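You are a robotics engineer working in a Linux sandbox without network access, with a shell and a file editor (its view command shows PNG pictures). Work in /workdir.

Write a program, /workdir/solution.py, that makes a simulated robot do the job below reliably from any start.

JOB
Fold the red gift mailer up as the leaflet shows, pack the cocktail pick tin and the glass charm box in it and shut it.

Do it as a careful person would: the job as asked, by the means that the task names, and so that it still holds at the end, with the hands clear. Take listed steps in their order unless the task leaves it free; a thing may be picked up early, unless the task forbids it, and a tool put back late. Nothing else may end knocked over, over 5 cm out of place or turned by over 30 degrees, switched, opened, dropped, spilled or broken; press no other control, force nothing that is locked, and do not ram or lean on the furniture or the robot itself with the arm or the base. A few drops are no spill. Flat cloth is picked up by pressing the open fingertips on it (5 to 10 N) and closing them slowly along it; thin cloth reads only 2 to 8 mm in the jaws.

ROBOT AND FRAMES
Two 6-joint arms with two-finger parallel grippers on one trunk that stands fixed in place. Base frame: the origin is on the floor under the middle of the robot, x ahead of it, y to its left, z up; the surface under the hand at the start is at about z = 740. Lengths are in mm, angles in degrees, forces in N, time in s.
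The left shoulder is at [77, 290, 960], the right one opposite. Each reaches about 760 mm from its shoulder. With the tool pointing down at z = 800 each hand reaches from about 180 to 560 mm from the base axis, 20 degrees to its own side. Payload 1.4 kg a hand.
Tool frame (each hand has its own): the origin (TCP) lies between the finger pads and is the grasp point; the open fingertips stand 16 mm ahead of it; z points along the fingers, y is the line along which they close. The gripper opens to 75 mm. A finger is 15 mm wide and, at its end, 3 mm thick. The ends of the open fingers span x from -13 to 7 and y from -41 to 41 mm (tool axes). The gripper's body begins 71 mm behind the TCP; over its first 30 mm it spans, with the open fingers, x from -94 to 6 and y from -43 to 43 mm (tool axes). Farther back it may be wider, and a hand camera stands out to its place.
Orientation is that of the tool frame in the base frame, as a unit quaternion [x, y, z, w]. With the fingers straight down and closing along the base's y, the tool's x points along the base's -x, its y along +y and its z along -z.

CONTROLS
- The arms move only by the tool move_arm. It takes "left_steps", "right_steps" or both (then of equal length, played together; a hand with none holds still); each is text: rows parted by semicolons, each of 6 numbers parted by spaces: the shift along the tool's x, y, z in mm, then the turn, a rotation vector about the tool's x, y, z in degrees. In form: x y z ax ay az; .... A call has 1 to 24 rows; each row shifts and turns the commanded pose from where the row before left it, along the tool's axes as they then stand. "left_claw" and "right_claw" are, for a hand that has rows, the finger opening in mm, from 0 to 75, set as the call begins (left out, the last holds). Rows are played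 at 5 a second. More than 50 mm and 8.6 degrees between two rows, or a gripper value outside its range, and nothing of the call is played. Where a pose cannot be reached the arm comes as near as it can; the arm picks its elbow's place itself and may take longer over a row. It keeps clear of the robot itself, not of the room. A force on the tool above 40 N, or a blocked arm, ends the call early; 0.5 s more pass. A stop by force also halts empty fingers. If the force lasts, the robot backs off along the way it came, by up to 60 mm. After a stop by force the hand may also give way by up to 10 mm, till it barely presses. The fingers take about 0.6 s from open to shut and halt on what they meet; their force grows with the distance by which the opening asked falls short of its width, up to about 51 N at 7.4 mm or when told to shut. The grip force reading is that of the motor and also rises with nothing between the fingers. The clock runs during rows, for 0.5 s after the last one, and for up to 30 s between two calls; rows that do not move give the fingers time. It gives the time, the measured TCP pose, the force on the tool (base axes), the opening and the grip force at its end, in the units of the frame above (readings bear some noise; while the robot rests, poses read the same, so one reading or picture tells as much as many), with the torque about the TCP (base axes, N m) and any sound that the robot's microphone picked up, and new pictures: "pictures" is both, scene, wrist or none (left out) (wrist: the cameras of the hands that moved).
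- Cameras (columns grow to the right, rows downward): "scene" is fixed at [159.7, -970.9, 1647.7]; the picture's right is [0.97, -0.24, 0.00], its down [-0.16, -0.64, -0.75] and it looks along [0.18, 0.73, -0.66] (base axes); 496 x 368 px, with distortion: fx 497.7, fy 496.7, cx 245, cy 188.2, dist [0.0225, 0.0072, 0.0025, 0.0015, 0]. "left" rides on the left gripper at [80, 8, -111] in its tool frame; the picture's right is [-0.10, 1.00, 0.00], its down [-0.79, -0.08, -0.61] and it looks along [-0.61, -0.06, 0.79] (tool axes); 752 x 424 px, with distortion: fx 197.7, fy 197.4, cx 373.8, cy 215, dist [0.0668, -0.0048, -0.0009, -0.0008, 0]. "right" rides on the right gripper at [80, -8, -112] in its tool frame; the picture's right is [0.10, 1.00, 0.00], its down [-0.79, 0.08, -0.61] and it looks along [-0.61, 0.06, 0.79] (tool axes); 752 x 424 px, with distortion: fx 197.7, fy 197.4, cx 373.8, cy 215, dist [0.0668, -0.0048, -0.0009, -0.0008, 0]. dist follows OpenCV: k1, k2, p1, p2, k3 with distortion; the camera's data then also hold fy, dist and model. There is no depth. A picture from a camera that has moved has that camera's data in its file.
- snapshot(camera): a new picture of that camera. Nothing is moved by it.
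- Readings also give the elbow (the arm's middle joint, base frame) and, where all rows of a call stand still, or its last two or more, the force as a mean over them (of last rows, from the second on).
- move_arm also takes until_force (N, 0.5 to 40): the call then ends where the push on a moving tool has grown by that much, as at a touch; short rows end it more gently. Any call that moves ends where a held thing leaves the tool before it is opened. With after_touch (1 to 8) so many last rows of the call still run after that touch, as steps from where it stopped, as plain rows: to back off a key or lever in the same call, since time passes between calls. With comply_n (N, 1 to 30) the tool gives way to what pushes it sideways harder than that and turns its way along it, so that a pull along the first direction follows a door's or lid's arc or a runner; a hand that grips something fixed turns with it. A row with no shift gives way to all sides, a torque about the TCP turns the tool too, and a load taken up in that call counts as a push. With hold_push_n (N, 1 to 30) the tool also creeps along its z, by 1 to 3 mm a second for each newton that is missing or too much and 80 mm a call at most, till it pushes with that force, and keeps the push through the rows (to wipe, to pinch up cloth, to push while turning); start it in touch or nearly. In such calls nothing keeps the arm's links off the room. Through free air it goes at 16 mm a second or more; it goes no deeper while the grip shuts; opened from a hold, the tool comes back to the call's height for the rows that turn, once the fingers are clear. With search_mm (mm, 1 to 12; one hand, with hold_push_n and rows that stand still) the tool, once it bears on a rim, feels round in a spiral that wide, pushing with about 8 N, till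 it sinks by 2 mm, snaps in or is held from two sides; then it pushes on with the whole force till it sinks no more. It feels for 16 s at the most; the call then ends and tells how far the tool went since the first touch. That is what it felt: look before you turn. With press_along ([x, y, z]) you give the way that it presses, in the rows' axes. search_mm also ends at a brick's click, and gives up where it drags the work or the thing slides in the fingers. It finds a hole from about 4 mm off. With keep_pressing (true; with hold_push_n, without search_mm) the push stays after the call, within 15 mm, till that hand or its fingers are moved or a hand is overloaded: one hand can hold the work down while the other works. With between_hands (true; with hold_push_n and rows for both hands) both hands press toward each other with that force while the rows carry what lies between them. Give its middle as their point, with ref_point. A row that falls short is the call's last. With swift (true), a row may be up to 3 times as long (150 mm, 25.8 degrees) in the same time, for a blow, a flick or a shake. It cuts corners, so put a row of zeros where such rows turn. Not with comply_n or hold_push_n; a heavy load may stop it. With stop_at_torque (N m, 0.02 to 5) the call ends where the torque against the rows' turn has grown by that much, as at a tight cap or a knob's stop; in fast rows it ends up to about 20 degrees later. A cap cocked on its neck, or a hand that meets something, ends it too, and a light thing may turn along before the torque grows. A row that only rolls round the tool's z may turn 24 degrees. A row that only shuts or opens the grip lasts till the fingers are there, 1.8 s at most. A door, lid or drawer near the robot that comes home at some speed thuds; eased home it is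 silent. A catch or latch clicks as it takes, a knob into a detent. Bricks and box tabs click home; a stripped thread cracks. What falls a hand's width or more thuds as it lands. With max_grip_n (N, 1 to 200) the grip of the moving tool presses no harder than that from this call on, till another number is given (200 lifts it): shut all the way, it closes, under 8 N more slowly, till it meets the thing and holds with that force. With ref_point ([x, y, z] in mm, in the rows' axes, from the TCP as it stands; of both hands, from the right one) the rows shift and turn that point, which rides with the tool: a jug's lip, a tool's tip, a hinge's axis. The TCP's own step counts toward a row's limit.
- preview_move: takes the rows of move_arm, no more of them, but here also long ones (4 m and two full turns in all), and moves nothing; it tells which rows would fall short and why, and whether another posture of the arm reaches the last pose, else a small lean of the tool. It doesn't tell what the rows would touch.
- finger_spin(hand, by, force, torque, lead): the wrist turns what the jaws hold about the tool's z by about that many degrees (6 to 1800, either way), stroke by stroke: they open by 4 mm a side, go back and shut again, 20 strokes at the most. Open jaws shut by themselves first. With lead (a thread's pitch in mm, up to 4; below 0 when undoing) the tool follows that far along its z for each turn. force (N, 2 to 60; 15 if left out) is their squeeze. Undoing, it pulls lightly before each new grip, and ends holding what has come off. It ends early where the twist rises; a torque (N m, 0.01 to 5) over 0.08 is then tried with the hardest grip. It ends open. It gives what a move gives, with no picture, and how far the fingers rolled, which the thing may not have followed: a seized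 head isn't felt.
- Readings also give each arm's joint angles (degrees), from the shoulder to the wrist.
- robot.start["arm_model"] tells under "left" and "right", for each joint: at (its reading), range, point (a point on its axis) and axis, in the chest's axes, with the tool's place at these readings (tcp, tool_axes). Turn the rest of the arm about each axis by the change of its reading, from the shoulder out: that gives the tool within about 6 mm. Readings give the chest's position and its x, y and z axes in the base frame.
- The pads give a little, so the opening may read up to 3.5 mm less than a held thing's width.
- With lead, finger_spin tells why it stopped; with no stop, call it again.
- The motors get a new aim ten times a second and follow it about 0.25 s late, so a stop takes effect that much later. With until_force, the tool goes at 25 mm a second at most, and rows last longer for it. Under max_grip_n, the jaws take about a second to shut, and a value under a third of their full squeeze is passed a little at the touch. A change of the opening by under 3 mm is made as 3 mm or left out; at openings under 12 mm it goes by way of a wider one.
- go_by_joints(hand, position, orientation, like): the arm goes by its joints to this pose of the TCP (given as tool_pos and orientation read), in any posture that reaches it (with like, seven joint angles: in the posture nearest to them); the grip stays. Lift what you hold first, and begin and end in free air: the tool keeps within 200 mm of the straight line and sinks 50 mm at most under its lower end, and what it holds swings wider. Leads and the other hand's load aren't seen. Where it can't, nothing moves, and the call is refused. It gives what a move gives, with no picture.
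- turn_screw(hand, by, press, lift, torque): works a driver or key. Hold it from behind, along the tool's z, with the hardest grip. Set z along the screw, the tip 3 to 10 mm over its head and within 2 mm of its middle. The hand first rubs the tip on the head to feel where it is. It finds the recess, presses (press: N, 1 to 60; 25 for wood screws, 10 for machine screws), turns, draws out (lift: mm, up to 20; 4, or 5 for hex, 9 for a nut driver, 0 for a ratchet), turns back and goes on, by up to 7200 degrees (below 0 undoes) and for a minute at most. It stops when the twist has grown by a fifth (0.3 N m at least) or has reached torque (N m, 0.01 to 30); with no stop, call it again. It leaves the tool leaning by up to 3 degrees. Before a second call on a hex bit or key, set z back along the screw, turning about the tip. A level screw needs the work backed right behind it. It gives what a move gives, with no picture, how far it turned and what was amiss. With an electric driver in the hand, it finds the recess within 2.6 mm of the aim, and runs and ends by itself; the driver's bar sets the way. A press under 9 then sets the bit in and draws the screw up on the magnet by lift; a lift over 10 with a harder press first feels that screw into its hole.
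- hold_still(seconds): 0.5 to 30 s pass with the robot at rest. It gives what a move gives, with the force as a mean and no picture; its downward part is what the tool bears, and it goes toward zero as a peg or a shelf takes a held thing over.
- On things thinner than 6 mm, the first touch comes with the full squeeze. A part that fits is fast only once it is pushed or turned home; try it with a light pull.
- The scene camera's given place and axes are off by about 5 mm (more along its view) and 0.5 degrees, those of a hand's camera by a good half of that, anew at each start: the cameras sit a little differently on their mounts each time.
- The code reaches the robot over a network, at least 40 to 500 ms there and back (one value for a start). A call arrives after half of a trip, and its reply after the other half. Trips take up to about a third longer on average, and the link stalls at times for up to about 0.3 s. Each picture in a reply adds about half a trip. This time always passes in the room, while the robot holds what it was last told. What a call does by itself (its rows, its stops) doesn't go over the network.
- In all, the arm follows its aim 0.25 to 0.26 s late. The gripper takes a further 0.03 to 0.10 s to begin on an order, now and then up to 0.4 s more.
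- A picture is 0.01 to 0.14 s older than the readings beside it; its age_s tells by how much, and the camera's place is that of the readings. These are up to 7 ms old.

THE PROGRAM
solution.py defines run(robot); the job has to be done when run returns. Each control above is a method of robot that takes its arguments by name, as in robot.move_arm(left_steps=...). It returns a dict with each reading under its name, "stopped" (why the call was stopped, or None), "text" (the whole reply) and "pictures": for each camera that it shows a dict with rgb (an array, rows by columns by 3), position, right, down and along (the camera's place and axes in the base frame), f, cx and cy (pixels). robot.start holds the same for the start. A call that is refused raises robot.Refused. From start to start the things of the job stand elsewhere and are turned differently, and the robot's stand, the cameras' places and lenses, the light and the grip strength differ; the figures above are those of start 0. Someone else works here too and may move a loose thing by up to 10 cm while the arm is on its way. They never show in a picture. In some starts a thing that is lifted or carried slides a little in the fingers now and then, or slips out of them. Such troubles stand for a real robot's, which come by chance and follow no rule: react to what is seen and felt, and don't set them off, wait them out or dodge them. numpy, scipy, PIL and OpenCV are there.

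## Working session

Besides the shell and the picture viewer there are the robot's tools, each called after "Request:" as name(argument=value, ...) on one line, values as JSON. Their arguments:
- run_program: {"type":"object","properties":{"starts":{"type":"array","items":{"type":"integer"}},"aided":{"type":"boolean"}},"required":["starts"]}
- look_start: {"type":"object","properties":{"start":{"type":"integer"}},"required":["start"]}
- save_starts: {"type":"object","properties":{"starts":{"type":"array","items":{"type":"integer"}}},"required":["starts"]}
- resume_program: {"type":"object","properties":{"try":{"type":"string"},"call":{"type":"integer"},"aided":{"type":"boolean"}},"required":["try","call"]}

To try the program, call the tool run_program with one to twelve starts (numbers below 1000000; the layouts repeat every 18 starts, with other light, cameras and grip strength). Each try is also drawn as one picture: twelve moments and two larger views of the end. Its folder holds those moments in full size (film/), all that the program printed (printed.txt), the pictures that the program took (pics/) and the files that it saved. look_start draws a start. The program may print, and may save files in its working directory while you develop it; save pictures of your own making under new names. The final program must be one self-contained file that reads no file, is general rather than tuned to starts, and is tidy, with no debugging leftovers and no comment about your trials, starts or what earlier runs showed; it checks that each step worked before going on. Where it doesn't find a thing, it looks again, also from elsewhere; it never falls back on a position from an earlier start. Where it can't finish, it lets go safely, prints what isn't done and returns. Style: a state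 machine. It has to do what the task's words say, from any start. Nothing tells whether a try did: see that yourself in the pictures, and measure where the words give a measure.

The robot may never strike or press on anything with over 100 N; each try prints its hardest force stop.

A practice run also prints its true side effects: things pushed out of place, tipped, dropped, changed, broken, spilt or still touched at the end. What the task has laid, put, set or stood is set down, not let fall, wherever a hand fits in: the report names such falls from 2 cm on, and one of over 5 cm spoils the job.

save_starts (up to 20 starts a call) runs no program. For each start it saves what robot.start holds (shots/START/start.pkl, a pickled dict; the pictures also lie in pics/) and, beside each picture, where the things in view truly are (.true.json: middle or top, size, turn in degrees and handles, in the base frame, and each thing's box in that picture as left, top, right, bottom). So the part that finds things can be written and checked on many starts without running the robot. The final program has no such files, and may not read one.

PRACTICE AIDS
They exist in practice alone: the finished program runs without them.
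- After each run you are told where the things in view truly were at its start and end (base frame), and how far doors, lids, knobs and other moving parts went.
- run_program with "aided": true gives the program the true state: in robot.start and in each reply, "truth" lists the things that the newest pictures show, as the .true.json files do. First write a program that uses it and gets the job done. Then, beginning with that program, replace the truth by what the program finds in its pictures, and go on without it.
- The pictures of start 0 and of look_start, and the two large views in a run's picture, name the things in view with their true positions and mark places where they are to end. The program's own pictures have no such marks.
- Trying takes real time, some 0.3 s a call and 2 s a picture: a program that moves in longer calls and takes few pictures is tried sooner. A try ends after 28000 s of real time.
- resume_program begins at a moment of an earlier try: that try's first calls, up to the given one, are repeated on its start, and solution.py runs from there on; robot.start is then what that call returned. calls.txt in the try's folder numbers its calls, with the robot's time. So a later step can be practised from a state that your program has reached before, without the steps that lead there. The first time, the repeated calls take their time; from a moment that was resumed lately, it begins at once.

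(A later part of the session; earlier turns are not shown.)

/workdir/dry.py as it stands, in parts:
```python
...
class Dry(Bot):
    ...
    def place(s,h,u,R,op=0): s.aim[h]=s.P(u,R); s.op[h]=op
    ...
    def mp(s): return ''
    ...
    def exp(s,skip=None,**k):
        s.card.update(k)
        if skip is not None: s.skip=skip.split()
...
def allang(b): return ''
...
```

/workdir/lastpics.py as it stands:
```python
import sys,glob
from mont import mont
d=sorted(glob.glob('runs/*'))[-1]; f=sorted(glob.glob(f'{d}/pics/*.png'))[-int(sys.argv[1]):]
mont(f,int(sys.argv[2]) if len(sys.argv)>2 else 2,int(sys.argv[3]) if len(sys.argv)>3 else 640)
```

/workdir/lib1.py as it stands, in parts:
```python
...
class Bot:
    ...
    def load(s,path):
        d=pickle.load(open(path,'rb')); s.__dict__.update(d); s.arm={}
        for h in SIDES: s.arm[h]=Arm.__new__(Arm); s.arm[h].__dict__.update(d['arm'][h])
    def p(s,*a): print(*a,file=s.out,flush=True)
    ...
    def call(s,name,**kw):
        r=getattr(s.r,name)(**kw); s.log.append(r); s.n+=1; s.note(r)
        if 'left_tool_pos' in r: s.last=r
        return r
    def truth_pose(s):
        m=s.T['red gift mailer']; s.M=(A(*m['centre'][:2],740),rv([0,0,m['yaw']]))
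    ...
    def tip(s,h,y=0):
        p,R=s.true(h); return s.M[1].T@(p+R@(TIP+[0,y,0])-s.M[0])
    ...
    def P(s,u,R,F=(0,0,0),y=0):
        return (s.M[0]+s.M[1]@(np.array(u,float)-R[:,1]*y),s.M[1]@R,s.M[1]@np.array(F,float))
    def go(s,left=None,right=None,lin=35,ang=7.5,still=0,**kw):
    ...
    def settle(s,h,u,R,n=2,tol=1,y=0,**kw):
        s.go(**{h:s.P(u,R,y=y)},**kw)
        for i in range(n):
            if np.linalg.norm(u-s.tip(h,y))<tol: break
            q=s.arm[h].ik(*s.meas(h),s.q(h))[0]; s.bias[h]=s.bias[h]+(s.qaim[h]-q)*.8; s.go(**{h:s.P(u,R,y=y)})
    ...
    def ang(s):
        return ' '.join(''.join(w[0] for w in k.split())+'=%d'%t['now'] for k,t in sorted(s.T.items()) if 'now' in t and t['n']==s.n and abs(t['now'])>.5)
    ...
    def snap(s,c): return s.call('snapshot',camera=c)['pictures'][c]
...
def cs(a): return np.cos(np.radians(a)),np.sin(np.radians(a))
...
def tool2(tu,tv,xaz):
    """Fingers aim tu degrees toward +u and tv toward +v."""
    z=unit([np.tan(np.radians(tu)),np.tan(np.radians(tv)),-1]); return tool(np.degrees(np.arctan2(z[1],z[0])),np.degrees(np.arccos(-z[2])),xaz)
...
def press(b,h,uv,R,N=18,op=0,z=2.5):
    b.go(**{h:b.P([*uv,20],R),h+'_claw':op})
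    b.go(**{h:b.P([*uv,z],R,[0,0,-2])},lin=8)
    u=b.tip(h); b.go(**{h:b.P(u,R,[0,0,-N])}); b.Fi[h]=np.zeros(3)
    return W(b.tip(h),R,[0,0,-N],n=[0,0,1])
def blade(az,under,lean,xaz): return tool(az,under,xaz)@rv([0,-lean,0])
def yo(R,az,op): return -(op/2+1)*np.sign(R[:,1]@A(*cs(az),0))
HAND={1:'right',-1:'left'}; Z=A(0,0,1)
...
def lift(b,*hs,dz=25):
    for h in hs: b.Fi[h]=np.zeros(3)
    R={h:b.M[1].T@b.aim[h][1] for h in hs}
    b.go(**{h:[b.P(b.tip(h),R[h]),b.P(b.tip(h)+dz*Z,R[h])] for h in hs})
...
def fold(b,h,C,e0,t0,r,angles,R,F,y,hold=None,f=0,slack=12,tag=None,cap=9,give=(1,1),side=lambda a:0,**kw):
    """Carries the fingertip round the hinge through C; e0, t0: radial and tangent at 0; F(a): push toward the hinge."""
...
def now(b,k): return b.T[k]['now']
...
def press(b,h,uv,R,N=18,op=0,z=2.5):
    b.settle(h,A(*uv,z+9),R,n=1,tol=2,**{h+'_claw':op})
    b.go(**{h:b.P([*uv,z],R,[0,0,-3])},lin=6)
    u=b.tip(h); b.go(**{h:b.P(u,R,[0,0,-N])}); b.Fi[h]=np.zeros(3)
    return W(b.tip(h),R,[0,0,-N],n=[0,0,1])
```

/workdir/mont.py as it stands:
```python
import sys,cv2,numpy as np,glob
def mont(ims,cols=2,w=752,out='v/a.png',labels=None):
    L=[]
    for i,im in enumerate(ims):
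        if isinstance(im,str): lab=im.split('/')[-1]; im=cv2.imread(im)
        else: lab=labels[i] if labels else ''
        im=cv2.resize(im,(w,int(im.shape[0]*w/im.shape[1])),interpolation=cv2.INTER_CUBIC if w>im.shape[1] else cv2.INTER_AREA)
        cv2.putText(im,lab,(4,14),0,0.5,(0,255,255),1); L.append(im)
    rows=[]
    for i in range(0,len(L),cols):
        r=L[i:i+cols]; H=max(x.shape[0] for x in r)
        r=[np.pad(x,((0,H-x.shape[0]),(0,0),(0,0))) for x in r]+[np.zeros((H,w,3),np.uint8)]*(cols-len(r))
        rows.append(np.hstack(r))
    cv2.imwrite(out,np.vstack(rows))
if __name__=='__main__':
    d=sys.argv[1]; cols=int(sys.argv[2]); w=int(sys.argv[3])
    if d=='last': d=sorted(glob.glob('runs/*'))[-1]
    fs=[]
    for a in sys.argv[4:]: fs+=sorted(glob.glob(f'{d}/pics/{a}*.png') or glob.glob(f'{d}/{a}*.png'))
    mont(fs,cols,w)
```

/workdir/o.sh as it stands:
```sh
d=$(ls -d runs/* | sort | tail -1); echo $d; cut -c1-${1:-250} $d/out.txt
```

```bash
cd /workdir; sh o.sh
```

```text
runs/049_start10
122 hold | l [-34.5  25.6   5.9] e[-1.5 -0.   0.2] F[ -0.5  -0.8 -20.4] | bw=66 fw=45 lbe=-1 lfe=0 llw=4 l=3 row=0 M(0 0 1 -90 0)
123 fw 60: 62 r-1.6 x-0.8 f1.8 bw=66 fw=65 lbe=-1 lfe=0 llw=4 l=3 row=0 M(0 0 1 y0 t0)
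124 fw 80: 71 r-2.0 x-1.3 f3.7 bw=66 fw=74 lbe=-1 lfe=0 llw=4 l=3 rbe=-1 row=0 M(0 0 1 y0 t0)
125 fw 100: 91 r-4.9 x-2.0 f7.3 bw=66 fw=97 lbe=-1 lfe=0 llw=4 l=3 rbe=-1 row=0 M(0 0 1 y0 t0)
126 fw 115: 113 r-6.8 x-2.3 f8.0 bw=66 fw=121 lbe=-1 lfe=0 llw=4 l=3 rbe=-1 row=0 M(0 0 1 y0 t0)
127 fw 128: 126 r-7.5 x-1.7 f8.0 bw=66 fw=135 lbe=-1 lfe=-1 llw=4 l=3 rbe=-1 rfe=-1 M(0 0 1 y0 t0)
128 fw 138: 130 r-7.6 x-1.3 f8.0 bw=66 fw=137 lbe=-1 lfe=-5 llw=4 l=3 rbe=-1 rfe=-5 M(0 0 1 y0 t0)
press [ 37.6 -28.5  33.4] fw=140 bw=66 l=3 lfe=-9 llw=5 rfe=-9 rlw=1? M(0 0 1 y0 t0)
held [ 37.5 -28.3  33.4] fw=140 bw=66 l=3 lfe=-10 llw=5 rfe=-10 rlw=1? M(0 1 1 y0 t0)
held [ 37.5 -28.   33.3] fw=140 bw=66 l=3 lfe=-10 llw=4 rfe=-10 rlw=1? M(0 1 1 y0 t0)
held [ 37.7 -27.7  33.3] fw=140 bw=66 l=3 lfe=-11 llw=4 rfe=-11 rlw=1? M(0 1 1 y0 t0)
rest fw=84 bw=66 l=3 llw=4 rlw=1? M(0 1 1 y0 t0)
rest fw=84 bw=66 l=3 llw=4 rlw=1? M(0 1 1 y0 t0)
calls 136
```

```bash
cd /workdir; cat > e27.py <<'E'
def go27(b):
    h,g='right','left'; R=tool2(-45,0,-20); y=0; RH=blade(0,0,35,180); bw=now(b,'back wall')
    pt=lambda u,r,a,c=(60,0):A(u,c[0]+r*cs(a)[0],c[1]+r*cs(a)[1])
    b.go(left=b.P([-198,10,40],RH),right=[b.P([190,-60,110],R),b.P(pt(190,125,bw-14),R),b.P(pt(100,125,bw-14),R),b.P(pt(70,100,bw-14),R)],left_claw=50,right_claw=0)
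    H=press(b,g,(-198,10),RH,N=20,op=50,z=6)
    for top in (95,110,125):
        for a in list(np.arange(bw+10,top,15))+[top]:
            b.exp(bw=a+3); f=fold(b,h,A(62,58,2),(0,1,0),Z,90,(a,),R,0,y,(g,H),f=.5+(a-66)/50,give=(.5,0),cap=3,tag='bw')
        b.exp(bw=80); b.go(right=[b.P(pt(62,90,a),R) for a in np.linspace(top,62,5)],lin=15); b.p('rest',allang(b),b.mp())
        b.call('hold_still',seconds=10); b.p('rest',allang(b),b.mp()); bw=now(b,'back wall')-10
@guard
def run(b):
    b.load('/workdir/runs/049_start10/s1.pkl'); b.snap('scene'); b.truth_pose(); go27(b); b.p('calls',b.n)
E
cat > t12.py <<'E'
exec(open('dry.py').read()); exec(compile(open('e27.py').read(),'e','exec'))
b=Dry(395,bw=66,l=4,fw=84); b.place('right',[66,-110,100],blade(90,28,27,0),44); b.place('left',[-100,10,100],blade(90,4,28,180),0)
go27(b)
E
python3 t12.py; cat lib1.py st.py e27.py > solution.py
```

```text
1 go27:4 rF:tf=-3@18/18 rF:rlw=-3@18/18 rF:l=2@18/18 rB:tf=7@18/18 rB:rlw=7@18/18
3 press:332<go27:5 lF:liw=2@2/2
4 press:333<go27:5 lF:liw=2@0/7
5 fold:309<go27:8 lF:liw=2@0/4 rB:rlw=1@1/4 rB:tf=-9@3/4 rF:rlw=-4@2/4 rF:l=-2@4/4 rF:tf=-2@4/4
6 fold:309<go27:8 lF:liw=2@0/2 rB:rlw=8@1/2 rF:rlw=-3@2/2 rF:l=-2@2/2 rB:tf=4@2/2
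7 fold:309<go27:8 lF:liw=2@0/1 rF:rlw=-4@1/1 rB:rlw=11@0/1 rF:l=-1@1/1 rB:tf=10@1/1
8 go27:9 rF:l=-4@0/5 rF:tf=-4@3/5 rF:rlw=-4@0/5 rB:tf=-8@1/5 rB:rlw=-0@5/5 rB:l=7@5/5
9 fold:309<go27:8 lF:liw=2@0/3 rB:l=9@1/3 rB:tf=-9@2/3 rB:rlw=-3@0/3 rF:rlw=-3@2/3 rF:l=-3@3/3 rF:tf=-4@3/3
10 fold:309<go27:8 lF:liw=2@0/2 rB:rlw=9@1/2 rF:l=-1@2/2 rF:rlw=-4@2/2 rB:tf=10@2/2
11 fold:309<go27:8 lF:liw=2@0/2
12 go27:9 rF:tf=-3@1/9 rB:l=7@9/9 rB:tf=-9@8/9 rB:rlw=-4@2/9 rF:l=-4@6/9 rF:rlw=-4@8/9
13 fold:309<go27:8 lF:liw=2@0/3 rB:l=9@1/3 rB:tf=-9@2/3 rB:rlw=-3@0/3 rF:rlw=-3@2/3 rF:l=-3@3/3 rF:tf=-4@3/3
14 fold:309<go27:8 lF:liw=2@0/2 rB:rlw=9@1/2 rF:l=-1@2/2 rF:rlw=-4@2/2 rB:tf=10@2/2
15 fold:309<go27:8 lF:liw=2@0/2
16 fold:309<go27:8 lF:liw=2@0/2
17 go27:9 rB:tf=-10@5/9 rB:l=6@2/9 rB:rlw=-6@4/9 rF:l=-3@7/9 rF:tf=-3@7/9 rF:rlw=-4@5/9
```

```bash
cd /workdir; cat > e27.py <<'E'
def go27(b):
    h,g='right','left'; R=tool2(-45,0,-20); y=0; RH=blade(0,0,35,180); bw=now(b,'back wall')
    pt=lambda u,r,a,c=(60,0):A(u,c[0]+r*cs(a)[0],c[1]+r*cs(a)[1])
    b.go(left=b.P([-198,10,40],RH),right=[b.P([190,-60,110],R),b.P(pt(180,145,bw-10),R),b.P(pt(100,136,bw-10),R)],left_claw=50,right_claw=0)
    H=press(b,g,(-198,10),RH,N=20,op=50,z=6)
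    for top in (95,110,125):
        for a in list(np.arange(bw+10,top,15))+[top]:
            b.exp(bw=a+3); f=fold(b,h,A(96,60,0),(0,1,0),Z,136,(a,),R,0,y,(g,H),f=.3+(a-66)/80,give=(.5,0),cap=3,tag='bw')
        b.exp(bw=80); b.go(right=[b.P(pt(96,136,a),R) for a in np.linspace(top,62,5)],lin=15); b.p('rest',allang(b),b.mp())
        b.call('hold_still',seconds=10); b.p('rest',allang(b),b.mp()); bw=now(b,'back wall')-10
@guard
def run(b):
    b.load('/workdir/runs/049_start10/s1.pkl'); b.snap('scene'); b.truth_pose(); go27(b); b.p('calls',b.n)
E
python3 t12.py | grep -v 'F:' ; cat lib1.py st.py e27.py > solution.py
```

```text
(no output)
```

Request:
resume_program(try="runs/049_start10", call=136, aided=true)

```text
refused: call: 1 to 134 in that try
```

```bash
cd /workdir; sh o.sh
```

```text
runs/049_start10
122 hold | l [-34.5  25.6   5.9] e[-1.5 -0.   0.2] F[ -0.5  -0.8 -20.4] | bw=66 fw=45 lbe=-1 lfe=0 llw=4 l=3 row=0 M(0 0 1 -90 0)
123 fw 60: 62 r-1.6 x-0.8 f1.8 bw=66 fw=65 lbe=-1 lfe=0 llw=4 l=3 row=0 M(0 0 1 y0 t0)
124 fw 80: 71 r-2.0 x-1.3 f3.7 bw=66 fw=74 lbe=-1 lfe=0 llw=4 l=3 rbe=-1 row=0 M(0 0 1 y0 t0)
125 fw 100: 91 r-4.9 x-2.0 f7.3 bw=66 fw=97 lbe=-1 lfe=0 llw=4 l=3 rbe=-1 row=0 M(0 0 1 y0 t0)
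126 fw 115: 113 r-6.8 x-2.3 f8.0 bw=66 fw=121 lbe=-1 lfe=0 llw=4 l=3 rbe=-1 row=0 M(0 0 1 y0 t0)
127 fw 128: 126 r-7.5 x-1.7 f8.0 bw=66 fw=135 lbe=-1 lfe=-1 llw=4 l=3 rbe=-1 rfe=-1 M(0 0 1 y0 t0)
128 fw 138: 130 r-7.6 x-1.3 f8.0 bw=66 fw=137 lbe=-1 lfe=-5 llw=4 l=3 rbe=-1 rfe=-5 M(0 0 1 y0 t0)
press [ 37.6 -28.5  33.4] fw=140 bw=66 l=3 lfe=-9 llw=5 rfe=-9 rlw=1? M(0 0 1 y0 t0)
held [ 37.5 -28.3  33.4] fw=140 bw=66 l=3 lfe=-10 llw=5 rfe=-10 rlw=1? M(0 1 1 y0 t0)
held [ 37.5 -28.   33.3] fw=140 bw=66 l=3 lfe=-10 llw=4 rfe=-10 rlw=1? M(0 1 1 y0 t0)
held [ 37.7 -27.7  33.3] fw=140 bw=66 l=3 lfe=-11 llw=4 rfe=-11 rlw=1? M(0 1 1 y0 t0)
rest fw=84 bw=66 l=3 llw=4 rlw=1? M(0 1 1 y0 t0)
rest fw=84 bw=66 l=3 llw=4 rlw=1? M(0 1 1 y0 t0)
calls 136
```

Request:
resume_program(try="runs/049_start10", call=134, aided=true)

```text
start 10: the program ran to its end; ended at 310 s after 22 calls; force stops 0; side effects: gift box left inner is still touched; picture: runs/050_start10/film.png
truly, at the start (base frame, mm): red gift mailer middle [364.0, 6.0, 741.0], turned -83.0 degrees; cocktail pick tin middle [413.0, 258.0, 749.0], turned -40.0 degrees; red gift mailer inside top [368.0, 6.0, 743.0], turned -83.0 degrees; glass charm box middle [423.0, -311.0, 750.0], turned -116.0 degrees; red gift mailer left wall top middle [344.0, 165.0, 741.0], turned to 0.0 degrees (shut 90.0, open 0.0); red gift mailer left inner wall middle [340.0, 199.0, 741.0], turned to 0.0 degrees (shut 90.0, open 0.0); red gift mailer right front ear middle [293.0, -119.0, 741.0], turned to -0.0 degrees (shut 90.0, open 0.0); red gift mailer left outer wall middle [349.0, 130.0, 741.0], turned to -0.0 degrees (shut 90.0, open 0.0); red gift mailer right outer wall middle [380.0, -118.0, 741.0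], turned to -0.0 degrees (shut 90.0, open 0.0); red gift mailer right wall top middle [384.0, -153.0, 741.0], turned to 0.0 degrees (shut 90.0, open 0.0); red gift mailer right inner wall middle [389.0, -187.0, 741.0], turned to 0.0 degrees (shut 90.0, open 0.0); red gift mailer left back ear middle [436.0, 131.0, 741.0], turned to 0.0 degrees (shut 90.0, open 0.0); red gift mailer left front ear middle [264.0, 109.0, 741.0], turned to -0.0 degrees (shut 90.0, open 0.0); red gift mailer front wall middle [277.0, -5.0, 741.0], turned to 0.0 degrees (shut 90.0, open 0.0); red gift mailer right back ear middle [465.0, -97.0, 741.0], turned to 0.0 degrees (shut 90.0, open 0.0); red gift mailer left lid wing middle [525.0, 132.0, 741.0], turned to 0.0 degrees (shut 90.0, open 0.0)
truly, at the end (base frame, mm): red gift mailer middle [395.0, 4.0, 742.0], turned -90.0 degrees; cocktail pick tin middle [421.0, 268.0, 749.0], turned -29.0 degrees; red gift mailer inside top [399.0, 4.0, 743.0], turned -90.0 degrees; glass charm box middle [423.0, -311.0, 750.0], turned -116.0 degrees; red gift mailer left inner wall middle [395.0, 198.0, 741.0], turned to 0.0 degrees (shut 90.0, open 0.0); red gift mailer left wall top middle [395.0, 164.0, 741.0], turned to -0.0 degrees (shut 90.0, open 0.0); red gift mailer right lid wing middle [456.0, -101.0, 860.0], turned to 1.4 degrees (shut 90.0, open 0.0); red gift mailer left outer wall middle [395.0, 129.0, 742.0], turned to -0.0 degrees (shut 90.0, open 0.0); red gift mailer left back ear middle [454.0, 119.0, 771.0], turned to -0.9 degrees (shut 90.0, open 0.0); red gift mailer left front ear middle [334.0, 119.0, 771.0], turned to -1.0 degrees (shut 90.0, open 0.0); red gift mailer lid middle [457.0, 4.0, 859.0], turned to 5.2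 degrees (shut 90.0, open 0.0); red gift mailer right back ear middle [454.0, -111.0, 771.0], turned to -0.9 degrees (shut 90.0, open 0.0); red gift mailer tuck flap middle [457.0, 4.0, 942.0], turned to -0.8 degrees (shut 90.0, open 0.0); red gift mailer left lid wing middle [455.0, 109.0, 860.0], turned to 4.5 degrees (shut 90.0, open 0.0); red gift mailer back wall middle [454.0, 4.0, 773.0], turned to 84.9 degrees (shut 90.0, open 0.0); red gift mailer right outer wall middle [395.0, -121.0, 742.0], turned to 0.0 degrees (shut 90.0, open 0.0)
truly, parts that move: red gift mailer left wall top turns from 90 (shut) to 0 (open) degrees: 0 at the start, 0 to 0.2 on the way, -0 at the end; red gift mailer left inner wall turns from 90 (shut) to 0 (open) degrees: 0 at the start, 0 to 0.1 on the way, 0 at the end; red gift mailer right front ear turns from 90 (shut) to 0 (open) degrees: -0 at the start, -10.9 to -0 on the way, -1 at the end; red gift mailer left outer wall turns from 90 (shut) to 0 (open) degrees: -0 at the start, -0 to 0.1 on the way, -0 at the end; red gift mailer right outer wall turns from 90 (shut) to 0 (open) degrees: -0 at the start, -0 to 0.6 on the way, 0 at the end; red gift mailer right wall top turns from 90 (shut) to 0 (open) degrees: 0 at the start, 0 to 0.3 on the way, 0.2 at the end; red gift mailer right inner wall turns from 90 (shut) to 0 (open) degrees: 0 at the start, 0 to 0 on the way, 0 at the end; red gift mailer left back ear turns from 90 (shut) to 0 (open) degrees: 0 at the start, -1 to 0 on the way, -0.9 at the end
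```

```bash
cd /workdir; sh o.sh; tail -2 runs/050*/calls.txt | cut -c1-200
```

```text
runs/050_start10
143 bw 76: 76 r-0.0 x-0.1 f0.5 bw=77 lbe=0 lfe=-1 llw=4 l=3 rbe=0 rlw=1 tf=0 M(0 0 2 y0 t0)
144 bw 91: 91 r-1.2 x-2.0 f0.5 bw=90 lbe=0 lfe=-1 llw=4 l=3 rbe=0 rlw=1 tf=0 M(0 0 2 y0 t0)
145 bw 95: 95 r-0.6 x-2.0 f0.7 bw=93 lbe=0 lfe=-1 llw=4 l=4 rbe=0 rlw=1 tf=0 M(0 0 2 y0 t0)
rest fw=84? bw=85 l=4 llw=4 rlw=1 M(0 0 2 y0 t0)
rest fw=84? bw=85 l=4 llw=4 rlw=1 M(0 0 2 y0 t0)
148 bw 84: 85 r-2.1 x-1.0 f0.5 bw=84 lbe=0 lfe=-1 llw=4 l=4 rbe=0 rlw=1 tf=0 M(0 0 2 y0 t0)
149 bw 99: 100 r-0.7 x-1.5 f0.6 lbe=0 lfe=-1 llw=4 l=4 rbe=0 rfe=-1 rlw=1 tf=0 M(0 0 2 y0 t0)
150 bw 110: 111 r+0.1 x-1.4 f0.7 lbe=0 lfe=-1 llw=4 l=4 rbe=0 rfe=-1 rlw=1 tf=0 M(0 0 2 y0 t0)
rest fw=84? bw=85 l=5 llw=4 rlw=1 M(0 0 2 y0 t0)
rest fw=84? bw=85 l=5 llw=4 rlw=1 M(0 0 2 y0 t0)
153 bw 84: 85 r-0.7 x-2.1 f0.4 bw=84 lbe=0 lfe=-1 llw=4 l=4 rbe=0 rlw=1 tf=0 M(0 0 2 y0 t0)
154 bw 99: 100 r+1.0 x+0.2 f0.7 lbe=0 lfe=-1 llw=4 l=4 rbe=0 rfe=-1 rlw=1 tf=0 M(0 0 2 y0 t0)
155 bw 114: 115 r-0.2 x-1.3 f1.0 lbe=0 lfe=-1 llw=4 l=5 rbe=0 rfe=-1 rlw=1 tf=0 M(0 0 2 y0 t0)
156 bw 125: 125 r+0.8 x-1.2 f1.1 lbe=0 lfe=-1 llw=4 l=5 rbe=0 rfe=-1 rlw=1 tf=0 M(0 0 2 y0 t0)
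rest fw=84? bw=85 l=5 llw=4 rlw=1 M(0 0 2 y0 t0)
rest fw=84? bw=85 l=5 llw=4 rlw=1 M(0 0 2 y0 t0)
calls 158
155 299.3 s move_arm
156 309.9 s hold_still
```

```bash
cd /workdir; cat > e28.py <<'E'
def earpt(sg,end,th,a,r,s=14,off=6):
    """end: +1 back, -1 front"""
    c,sn=cs(th); w=A(0,end*c,sn); n=A(0,-end*sn,c); ca,sa=cs(a); U=A(sg,0,0)
    return A(sg*90,end*56.5,1.25)+s*w+r*(U*ca+n*sa)-off*(n*ca-U*sa), n*ca-U*sa
def holder(b,g,uv,N=22):
    sg=1 if g=='right' else -1; RH=blade(90,12,30,90-90*sg)
    b.go(**{g:[b.P([sg*150,uv[1]-10,110],RH),b.P([uv[0]+sg*15,uv[1]-5,60],RH)],g+'_claw':0})
    return press(b,g,uv,RH,N=N,z=3)
def backear(b,sg,H,top=150):
    h,g=HAND[sg],HAND[-sg]; k='lr'[sg>0]+'be'; R=tool2(-40*sg,0,-90+sg*10); th=82
    b.go(**{h:[b.P([sg*200,75,70],R),b.P(earpt(sg,1,th,-20,52,16)[0],R)],h+'_claw':0})
    b.settle(h,earpt(sg,1,th,-14,44)[0],R,n=1,tol=2)
    for a in (10,30,50,70):
        b.exp(**{k:a}); p,t=earpt(sg,1,th,a,44); b.go(**{h:b.P(p,R,2*t)},lin=8); b.p(b.n,'ear',a,b.tip(h)-p,b.ang(),b.mp())
    b.exp(**{k:35}); R2=blade(90,30,25,90-90*sg)
    b.go(**{h:[b.P([sg*150,40,18],R),b.P([sg*185,35,25],R),b.P([sg*185,35,25],R2),b.P([sg*150,45,16],R2)]},lin=20); b.p(b.n,'rest',b.ang(),b.mp())
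    for a in (40,65,90,115,135,top):
        b.exp(**{k:a}); p,t=earpt(sg,1,th,a,40); b.go(**{h:b.P(p,R2,1.5*t)},lin=8); b.p(b.n,'ear',a,b.tip(h)-p,b.ang(),b.mp())
    b.call('hold_still',seconds=3); b.p(b.ang()); b.snap(h); b.snap('scene'); b.exp(**{k:85})
    b.go(**{h:[b.P(earpt(sg,1,th,a,42)[0],R2) for a in (125,100,75)]+[b.P([sg*150,0,60],R2)]},lin=12); b.p(b.n,'rest',b.ang(),b.mp())
def go28(b):
    R=tool2(-45,0,-20); b.go(right=b.P([200,100,110],R)); lift(b,'left',dz=60)
    H=holder(b,'left',(-35,0)); backear(b,1,H); b.snap('right'); b.snap('scene')
@guard
def run(b):
    b.load('/workdir/runs/050_start10/s1.pkl'); b.snap('scene'); b.truth_pose(); go28(b); b.p('calls',b.n)
E
cat > t12.py <<'E'
exec(open('dry.py').read()); exec(compile(open('e28.py').read(),'e','exec'))
b=Dry(395,bw=82,l=4,fw=84); b.place('right',[96,124,120],tool2(-45,0,-20),0); b.place('left',[-198,10,6],blade(0,0,35,180),50)
go28(b)
E
python3 t12.py; cat lib1.py st.py e28.py > solution.py
```

```text
2 lift:279<go28:22 lF:liw=2@0/3
5 press:332<holder:8<go28:23 lB:fw=8@2/2 lB:lfe=12@2/2
6 press:333<holder:8<go28:23 lB:fw=8@0/8 lB:lfe=12@0/8
9 backear:14<go28:23 rF:rbe=-1@3/3
10 backear:14<go28:23 rF:rbe=2@2/2
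11 backear:14<go28:23 rB:rlw=8@2/2
12 backear:14<go28:23 rB:rlw=-2@2/2 rF:rlw=2@2/2
13 backear:16<go28:23 rF:rbe=-3@0/21 rF:rlw=2@0/21 rB:rlw=-2@0/21
14 backear:18<go28:23 rF:rbe=-1@2/4
15 backear:18<go28:23 rF:rbe=-4@1/3
16 backear:18<go28:23 rF:rbe=-1@2/3
17 backear:18<go28:23 rF:rbe=0@3/3 rB:rfe=11@3/3
18 backear:18<go28:23 rB:rfe=11@0/2
20 backear:20<go28:23 rF:rbe=-3@3/12 rB:rfe=11@2/12
```

```bash
cd /workdir; sed -i 's/tool2(-40\*sg,0,-90+sg\*10)/tool2(-45*sg,0,-90)/; s/for a in (10,30,50,70)/for a in (10,30,48,64)/' e28.py; python3 t12.py | grep -v 'F:rbe=..@./.$'; cat lib1.py st.py e28.py > solution.py
```

```text
2 lift:279<go28:22 lF:liw=2@0/3
5 press:332<holder:8<go28:23 lB:fw=8@2/2 lB:lfe=12@2/2
6 press:333<holder:8<go28:23 lB:fw=8@0/8 lB:lfe=12@0/8
9 backear:14<go28:23 rF:rbe=1@3/3
13 backear:16<go28:23 rF:rbe=-1@0/21
17 backear:18<go28:23 rF:rbe=0@3/3 rB:rfe=11@3/3
18 backear:18<go28:23 rB:rfe=11@0/2
20 backear:20<go28:23 rF:rbe=-3@3/12 rB:rfe=11@2/12
```

Request:
resume_program(try="runs/050_start10", call=156, aided=true)

```text
start 10: the program ran to its end; ended at 349 s after 28 calls; force stops 0; side effects: gift box is still touched; picture: runs/051_start10/film.png
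truly, at the start (base frame, mm): red gift mailer middle [364.0, 6.0, 741.0], turned -83.0 degrees; cocktail pick tin middle [413.0, 258.0, 749.0], turned -40.0 degrees; red gift mailer inside top [368.0, 6.0, 743.0], turned -83.0 degrees; glass charm box middle [423.0, -311.0, 750.0], turned -116.0 degrees; red gift mailer left wall top middle [344.0, 165.0, 741.0], turned to 0.0 degrees (shut 90.0, open 0.0); red gift mailer left inner wall middle [340.0, 199.0, 741.0], turned to 0.0 degrees (shut 90.0, open 0.0); red gift mailer right front ear middle [293.0, -119.0, 741.0], turned to -0.0 degrees (shut 90.0, open 0.0); red gift mailer left outer wall middle [349.0, 130.0, 741.0], turned to -0.0 degrees (shut 90.0, open 0.0); red gift mailer right outer wall middle [380.0, -118.0, 741.0], turned to -0.0 degrees (shut 90.0, open 0.0); red gift mailer right wall top middle [384.0, -153.0, 741.0], turned to 0.0 degrees (shut 90.0, open 0.0); red gift mailer right inner wall middle [389.0, -187.0, 741.0], turned to 0.0 degrees (shut 90.0, open 0.0); red gift mailer left back ear middle [436.0, 131.0, 741.0], turned to 0.0 degrees (shut 90.0, open 0.0); red gift mailer left front ear middle [264.0, 109.0, 741.0], turned to -0.0 degrees (shut 90.0, open 0.0); red gift mailer front wall middle [277.0, -5.0, 741.0], turned to 0.0 degrees (shut 90.0, open 0.0); red gift mailer right back ear middle [465.0, -97.0, 741.0], turned to 0.0 degrees (shut 90.0, open 0.0); red gift mailer left lid wing middle [525.0, 132.0, 741.0], turned to 0.0 degrees (shut 90.0, open 0.0)
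truly, at the end (base frame, mm): red gift mailer middle [398.0, 9.0, 741.0], turned -87.0 degrees; cocktail pick tin middle [421.0, 268.0, 749.0], turned -28.0 degrees; red gift mailer inside top [402.0, 9.0, 743.0], turned -87.0 degrees; glass charm box middle [423.0, -311.0, 750.0], turned -116.0 degrees; red gift mailer front wall middle [338.0, 6.0, 773.0], turned to 83.4 degrees (shut 90.0, open 0.0); red gift mailer right wall top middle [405.0, -151.0, 742.0], turned to 0.2 degrees (shut 90.0, open 0.0); red gift mailer back wall middle [463.0, 12.0, 772.0], turned to 74.5 degrees (shut 90.0, open 0.0); red gift mailer right front ear middle [343.0, -109.0, 771.0], turned to -1.0 degrees (shut 90.0, open 0.0); red gift mailer right inner wall middle [407.0, -185.0, 742.0], turned to -0.0 degrees (shut 90.0, open 0.0); red gift mailer right outer wall middle [404.0, -116.0, 742.0], turned to 0.0 degrees (shut 90.0, open 0.0); red gift mailer left outer wall middle [392.0, 134.0, 742.0], turned to 0.0 degrees (shut 90.0, open 0.0); red gift mailer right back ear middle [443.0, -85.0, 777.0], turned to 76.8 degrees (shut 90.0, open 0.0); red gift mailer left front ear middle [333.0, 121.0, 771.0], turned to -1.0 degrees (shut 90.0, open 0.0); red gift mailer left back ear middle [458.0, 127.0, 770.0], turned to -0.9 degrees (shut 90.0, open 0.0); red gift mailer right lid wing middle [486.0, -93.0, 857.0], turned to 1.3 degrees (shut 90.0, open 0.0); red gift mailer lid middle [482.0, 13.0, 856.0], turned to 4.3 degrees (shut 90.0, open 0.0)
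truly, parts that move: red gift mailer left wall top turns from 90 (shut) to 0 (open) degrees: 0 at the start, 0 to 0.2 on the way, -0 at the end; red gift mailer left inner wall turns from 90 (shut) to 0 (open) degrees: 0 at the start, 0 to 0.1 on the way, 0 at the end; red gift mailer right front ear turns from 90 (shut) to 0 (open) degrees: -0 at the start, -1 to -0 on the way, -1 at the end; red gift mailer left outer wall turns from 90 (shut) to 0 (open) degrees: -0 at the start, -0 to -0 on the way, 0 at the end; red gift mailer right outer wall turns from 90 (shut) to 0 (open) degrees: -0 at the start, -0 to 0.1 on the way, 0 at the end; red gift mailer right wall top turns from 90 (shut) to 0 (open) degrees: 0 at the start, 0 to 0.2 on the way, 0.2 at the end; red gift mailer right inner wall turns from 90 (shut) to 0 (open) degrees: 0 at the start, 0 to 0 on the way, -0 at the end; red gift mailer left back ear turns from 90 (shut) to 0 (open) degrees: 0 at the start, -0.9 to 0 on the way, -0.9 at the end
```

```bash
cd /workdir; sh o.sh; tail -1 $(ls -d runs/* | tail -1)/calls.txt | cut -c1-200
```

```text
runs/051_start10
170 ear 10 [-1.  -1.7  2.2] bw=84 fw=83 lbe=0 lfe=-1 rbe=12 rfe=-1 rlw=1 M(0 0 1 y0 t0)
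171 ear 30 [-0.8  0.6  2.7] bw=84 fw=83 lbe=0 lfe=-1 rbe=29 rfe=-1 rlw=1 M(0 0 1 y0 t0)
172 ear 48 [-1.9  1.1  4. ] bw=84 fw=83 lbe=0 lfe=-1 rbe=48 rfe=-1 rlw=1 M(0 0 1 y0 t0)
173 ear 64 [-0.7  2.4  3.3] bw=84 fw=83 lbe=0 lfe=-1 rbe=62 rfe=-1 rlw=1 M(0 0 1 y0 t0)
174 rest bw=84 fw=83 lbe=0 lfe=-1 rbe=28 rfe=-1 rlw=1 M(0 0 1 y0 t0)
175 ear 40 [27.1 12.4  6. ] bw=83 fw=83 lbe=0 lfe=-1 rbe=26 rfe=-1 rlw=1 M(-1 0 1 y0 t0)
176 ear 65 [1.3 4.  8.3] bw=83 fw=83 lbe=0 lfe=-1 rbe=77 rfe=-1 rlw=1 M(-3 2 1 y2 t0)
177 ear 90 [-6.3  8.1 13.7] bw=80 fw=83 lbe=0 lfe=-1 rbe=102 rfe=-1 rlw=1 M(-3 2 1 y2 t0)
178 ear 115 [-7.   7.8 10.1] bw=76 fw=83 lbe=0 lfe=-1 rbe=124 rfe=-1 rlw=1 M(-3 2 1 y2 t0)
179 ear 135 [ 1.3  5.1 10. ] bw=74 fw=83 lbe=0 lfe=-1 l=4 rbe=131 rfe=-1 rlw=1 M(-3 2 1 y2 t0)
180 ear 150 [ 6.4  1.1 11.1] bw=74 fw=83 lbe=0 lfe=-1 l=4 rbe=132 rfe=-1 rlw=1 M(-5 3 1 y3 t0)
bw=74 fw=83 lbe=0 lfe=-1 l=4 rbe=132 rfe=-1 rlw=1
184 rest bw=74 fw=83 lbe=0 lfe=-1 l=4 rbe=76 rfe=-1 rlw=1 M(-5 3 1 y3 t0)
calls 186
184 349.3 s snapshot
```

```bash
cd /workdir; python3 lastpics.py 4 2 700
```

```text
(no output)
```

View /workdir/v/a.png

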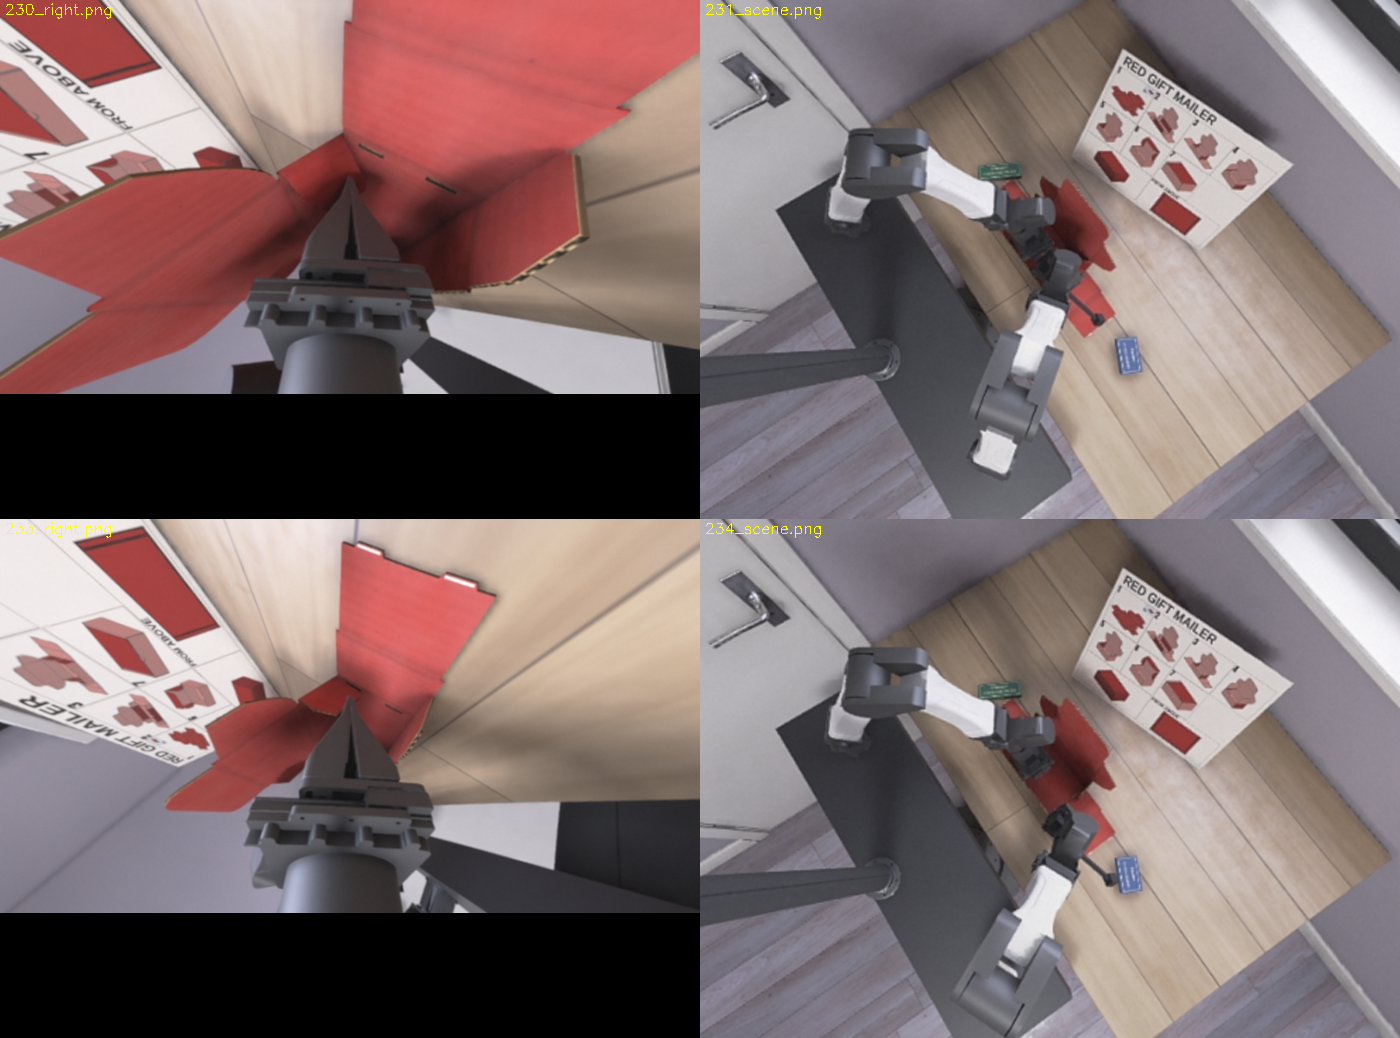

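```bash
cd /workdir; cat >> st.py <<'E'
def earpt(sg,end,th,a,r,s=14,off=6):
    """end: +1 back, -1 front"""
    c,sn=cs(th); w=A(0,end*c,sn); n=A(0,-end*sn,c); ca,sa=cs(a); U=A(sg,0,0)
    return A(sg*90,end*56.5,1.25)+s*w+r*(U*ca+n*sa)-off*(n*ca-U*sa), n*ca-U*sa
def holder(b,g,uv,N=22):
    sg=1 if g=='right' else -1; RH=blade(90,8,30,90-90*sg)
    b.go(**{g:[b.P([sg*150,uv[1]-10,110],RH),b.P([uv[0]+sg*15,uv[1]-5,60],RH)],g+'_claw':0})
    return press(b,g,uv,RH,N=N,z=3)
def backear(b,sg,H,top=148):
    h,g=HAND[sg],HAND[-sg]; k='lr'[sg>0]+'be'; R=tool2(-45*sg,0,-90); th=80
    b.go(**{h:[b.P([sg*200,75,70],R),b.P(earpt(sg,1,th,-20,52,16)[0],R)],h+'_claw':0})
    b.settle(h,earpt(sg,1,th,-14,44)[0],R,n=1,tol=2)
    b.exp(**{k:64},skip=k); b.go(**{h:[b.P(earpt(sg,1,th,a,44)[0],R,1.5*earpt(sg,1,th,a,44)[1]) for a in (10,30,48,64)]},lin=8); b.p(b.n,'ear',b.ang(),b.mp())
    b.exp(**{k:30}); R2=lambda a:blade(90,np.interp(a,[30,110],[8,21]),np.interp(a,[30,110],[40,28]),90-90*sg)
    b.go(**{h:[b.P([sg*150,42,18],R),b.P([sg*185,40,25],R),b.P([sg*185,40,25],R2(0)),b.P([sg*155,52,16],R2(0)),b.P([sg*135,52,16],R2(0))]},lin=20); b.p(b.n,'rest',b.ang(),b.mp())
    for a in (40,65,90,115,135,top):
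        b.exp(**{k:a}); p,t=earpt(sg,1,th-6*(a>100),a,40,16); b.go(**{h:b.P(p,R2(a),1.5*t)},lin=8); b.p(b.n,'ear',a,b.tip(h)-p,b.ang(),b.mp())
    b.exp(**{k:85})
    b.go(**{h:[b.P(earpt(sg,1,th,a,42,18)[0],R2(a)) for a in (125,100,75)]+[b.P([sg*150,10,60],R2(75))]},lin=12); b.p(b.n,'rest',b.ang(),b.mp())
def frontear(b,sg,H,top=148,op=46):
    h,g=HAND[sg],HAND[-sg]; k='lr'[sg>0]+'fe'; th=83
    R=lambda a:blade(90,np.interp(a,[40,125],[18,-4]),np.interp(a,[0,70,130],[30,38,30]),90-90*sg); y=-yo(R(0),90,op)
    p=earpt(sg,-1,th,-16,40,18)[0]; b.exp(skip=k)
    b.go(**{h:[b.P([sg*175,0,90],R(0),y=y),b.P([sg*175,-72,60],R(0),y=y),b.P(p+[sg*25,0,12],R(0),y=y)],h+'_claw':op}); b.settle(h,p,R(0),y=y,n=1,tol=2)
    for a in (15,40,65,90,112,130):
        b.exp(**{k:a}); p,t=earpt(sg,-1,th,a,38,18,off=np.interp(a,[30,90,130],[3,7,3])); b.go(**{h:b.P(p,R(a),1.5*t,y)},lin=8); b.p(b.n,'ear',a,b.tip(h,y)-p,b.ang(),b.mp())
    b.exp(**{k:top},skip=k+' fw')
    for o in (34,26):
        b.go(**{h:b.P([sg*59,-60.5+o/2,24],R(130)),h+'_claw':o},lin=5,still=3); b.p(b.n,'pinch',o,b.tip(h),b.ang(),b.mp())
    b.exp(**{k:120}); b.go(**{h:b.P([sg*64,-42,24],R(130)),h+'_claw':op},lin=5,still=2); b.exp(**{k:85})
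    b.go(**{h:[b.P([sg*85,-42,28],R(110)),b.P([sg*110,-45,40],R(90)),b.P([sg*150,-45,90],R(90))]},lin=12); b.p(b.n,'rest',b.ang(),b.mp())
E
cat > e29.py <<'E'
def go29(b):
    R=tool2(-45,0,-20); b.go(right=b.P([200,100,110],R)); lift(b,'left',dz=60)
    for sg in (1,-1):
        H=holder(b,HAND[-sg],(-sg*40,5)); backear(b,sg,H); frontear(b,sg,H); lift(b,HAND[-sg],dz=90)
        b.go(**{HAND[-sg]:b.P([-sg*190,0,110],blade(90,8,30,90+90*sg))},pictures='both'); b.p(allang(b),b.mp()); b.truth_pose()
@guard
def run(b):
    b.load('/workdir/runs/050_start10/s1.pkl'); b.snap('scene'); b.truth_pose(); go29(b); b.p('calls',b.n)
E
sed -i 's/28/29/g' t12.py; python3 t12.py; cat lib1.py st.py e29.py > solution.py
```

```text
2 lift:279<go29:2 lF:liw=2@0/3
4 press:331<holder:25<go29:4 lW:tf=6@2/2
5 press:332<holder:25<go29:4 lW:tf=6@2/2
6 press:333<holder:25<go29:4 lW:tf=6@0/8
10 backear:32<go29:4 rB:rlw=-7@20/20
11 backear:34<go29:4 rB:rlw=-7@0/3
12 backear:34<go29:4 rB:rlw=7@0/3
28 frontear:47<go29:4 rW:tf=11@2/2
29 frontear:48<go29:4 rW:tf=11@0/11
30 lift:279<go29:4 lW:tf=6@0/12
33 press:331<holder:25<go29:4 rW:tf=6@2/2
34 press:332<holder:25<go29:4 rW:tf=6@2/2 rB:rfe=10@2/2
35 press:333<holder:25<go29:4 rB:rfe=10@0/8 rW:tf=6@0/8
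39 backear:32<go29:4 lB:llw=-7@20/20
40 backear:34<go29:4 lB:llw=-7@0/3
41 backear:34<go29:4 lB:llw=7@0/3
57 frontear:47<go29:4 lW:tf=11@2/2
58 frontear:48<go29:4 lW:tf=11@0/11
59 lift:279<go29:4 rB:rfe=10@0/12 rW:tf=6@0/12
```

```bash
cd /workdir; sed -i 's/\[30,110\],\[8,21\]),np.interp(a,\[30,110\],\[40,28\])/[30,110],[16,21]),np.interp(a,[30,110],[42,28])/; s/b.P(\[sg\*135,52,16\]/b.P([sg*137,51,16]/; s/RH=blade(90,8,30/RH=blade(90,11,30/' st.py; sed -i 's/(-sg\*40,5)/(-sg*40,6)/' e29.py; python3 t12.py; cat lib1.py st.py e29.py > solution.py
```

```text
2 lift:279<go29:2 lF:liw=2@0/3
28 frontear:47<go29:4 rW:tf=11@2/2
29 frontear:48<go29:4 rW:tf=11@0/11
34 press:332<holder:25<go29:4 rB:rfe=8@2/2
35 press:333<holder:25<go29:4 rB:rfe=8@0/8
57 frontear:47<go29:4 lW:tf=11@2/2
58 frontear:48<go29:4 lW:tf=11@0/11
59 lift:279<go29:4 rB:rfe=8@0/12
```

Request:
resume_program(try="runs/050_start10", call=156, aided=true)

```text
start 10: the program ran to its end; ended at 417 s after 67 calls; force stops 0; side effects: none; picture: runs/052_start10/film.png
truly, at the start (base frame, mm): red gift mailer middle [364.0, 6.0, 741.0], turned -83.0 degrees; cocktail pick tin middle [413.0, 258.0, 749.0], turned -40.0 degrees; red gift mailer inside top [368.0, 6.0, 743.0], turned -83.0 degrees; glass charm box middle [423.0, -311.0, 750.0], turned -116.0 degrees; red gift mailer left wall top middle [344.0, 165.0, 741.0], turned to 0.0 degrees (shut 90.0, open 0.0); red gift mailer left inner wall middle [340.0, 199.0, 741.0], turned to 0.0 degrees (shut 90.0, open 0.0); red gift mailer right front ear middle [293.0, -119.0, 741.0], turned to -0.0 degrees (shut 90.0, open 0.0); red gift mailer left outer wall middle [349.0, 130.0, 741.0], turned to -0.0 degrees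 (shut 90.0, open 0.0); red gift mailer right outer wall middle [380.0, -118.0, 741.0], turned to -0.0 degrees (shut 90.0, open 0.0); red gift mailer right wall top middle [384.0, -153.0, 741.0], turned to 0.0 degrees (shut 90.0, open 0.0); red gift mailer right inner wall middle [389.0, -187.0, 741.0], turned to 0.0 degrees (shut 90.0, open 0.0); red gift mailer left back ear middle [436.0, 131.0, 741.0], turned to 0.0 degrees (shut 90.0, open 0.0); red gift mailer left front ear middle [264.0, 109.0, 741.0], turned to -0.0 degrees (shut 90.0, open 0.0); red gift mailer front wall middle [277.0, -5.0, 741.0], turned to 0.0 degrees (shut 90.0, open 0.0); red gift mailer right back ear middle [465.0, -97.0, 741.0], turned to 0.0 degrees (shut 90.0, open 0.0); red gift mailer left lid wing middle [525.0, 132.0, 741.0], turned to 0.0 degrees (shut 90.0, open 0.0)
truly, at the end (base frame, mm): red gift mailer middle [413.0, 1.0, 741.0], turned -87.0 degrees; cocktail pick tin middle [421.0, 268.0, 749.0], turned -28.0 degrees; red gift mailer inside top [417.0, 2.0, 743.0], turned -87.0 degrees; glass charm box middle [423.0, -311.0, 750.0], turned -116.0 degrees; red gift mailer left front ear middle [350.0, 113.0, 772.0], turned to 8.7 degrees (shut 90.0, open 0.0); red gift mailer right inner wall middle [424.0, -192.0, 743.0], turned to 0.3 degrees (shut 90.0, open 0.0); red gift mailer right lid wing middle [509.0, -98.0, 855.0], turned to 1.4 degrees (shut 90.0, open 0.0); red gift mailer left wall top middle [403.0, 161.0, 742.0], turned to 1.2 degrees (shut 90.0, open 0.0); red gift mailer left inner wall middle [401.0, 195.0, 742.0], turned to 0.0 degrees (shut 90.0, open 0.0); red gift mailer right wall top middle [422.0, -158.0, 742.0], turned to 1.1 degrees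 (shut 90.0, open 0.0); red gift mailer left outer wall middle [405.0, 126.0, 742.0], turned to 0.0 degrees (shut 90.0, open 0.0); red gift mailer right back ear middle [461.0, -90.0, 778.0], turned to 80.1 degrees (shut 90.0, open 0.0); red gift mailer right front ear middle [363.0, -117.0, 772.0], turned to 7.0 degrees (shut 90.0, open 0.0); red gift mailer left back ear middle [450.0, 98.0, 778.0], turned to 79.3 degrees (shut 90.0, open 0.0); red gift mailer right outer wall middle [420.0, -123.0, 742.0], turned to 0.6 degrees (shut 90.0, open 0.0); red gift mailer left lid wing middle [496.0, 112.0, 855.0], turned to 4.5 degrees (shut 90.0, open 0.0)
truly, parts that move: red gift mailer left wall top turns from 90 (shut) to 0 (open) degrees: 0 at the start, 0 to 2.3 on the way, 1.2 at the end; red gift mailer left inner wall turns from 90 (shut) to 0 (open) degrees: 0 at the start, 0 to 0 on the way, 0 at the end; red gift mailer right front ear turns from 90 (shut) to 0 (open) degrees: -0 at the start, -1 to 24.7 on the way, 7 at the end; red gift mailer left outer wall turns from 90 (shut) to 0 (open) degrees: -0 at the start, -2.7 to 2.1 on the way, 0 at the end; red gift mailer right outer wall turns from 90 (shut) to 0 (open) degrees: -0 at the start, -8.1 to 0.6 on the way, 0.6 at the end; red gift mailer right wall top turns from 90 (shut) to 0 (open) degrees: 0 at the start, 0 to 6 on the way, 1.1 at the end; red gift mailer right inner wall turns from 90 (shut) to 0 (open) degrees: 0 at the start, 0 to 0.3 on the way, 0.3 at the end; red gift mailer left back ear turns from 90 (shut) to 0 (open) degrees: 0 at the start, -0.9 to 151.9 on the way, 79.3 at the end
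```

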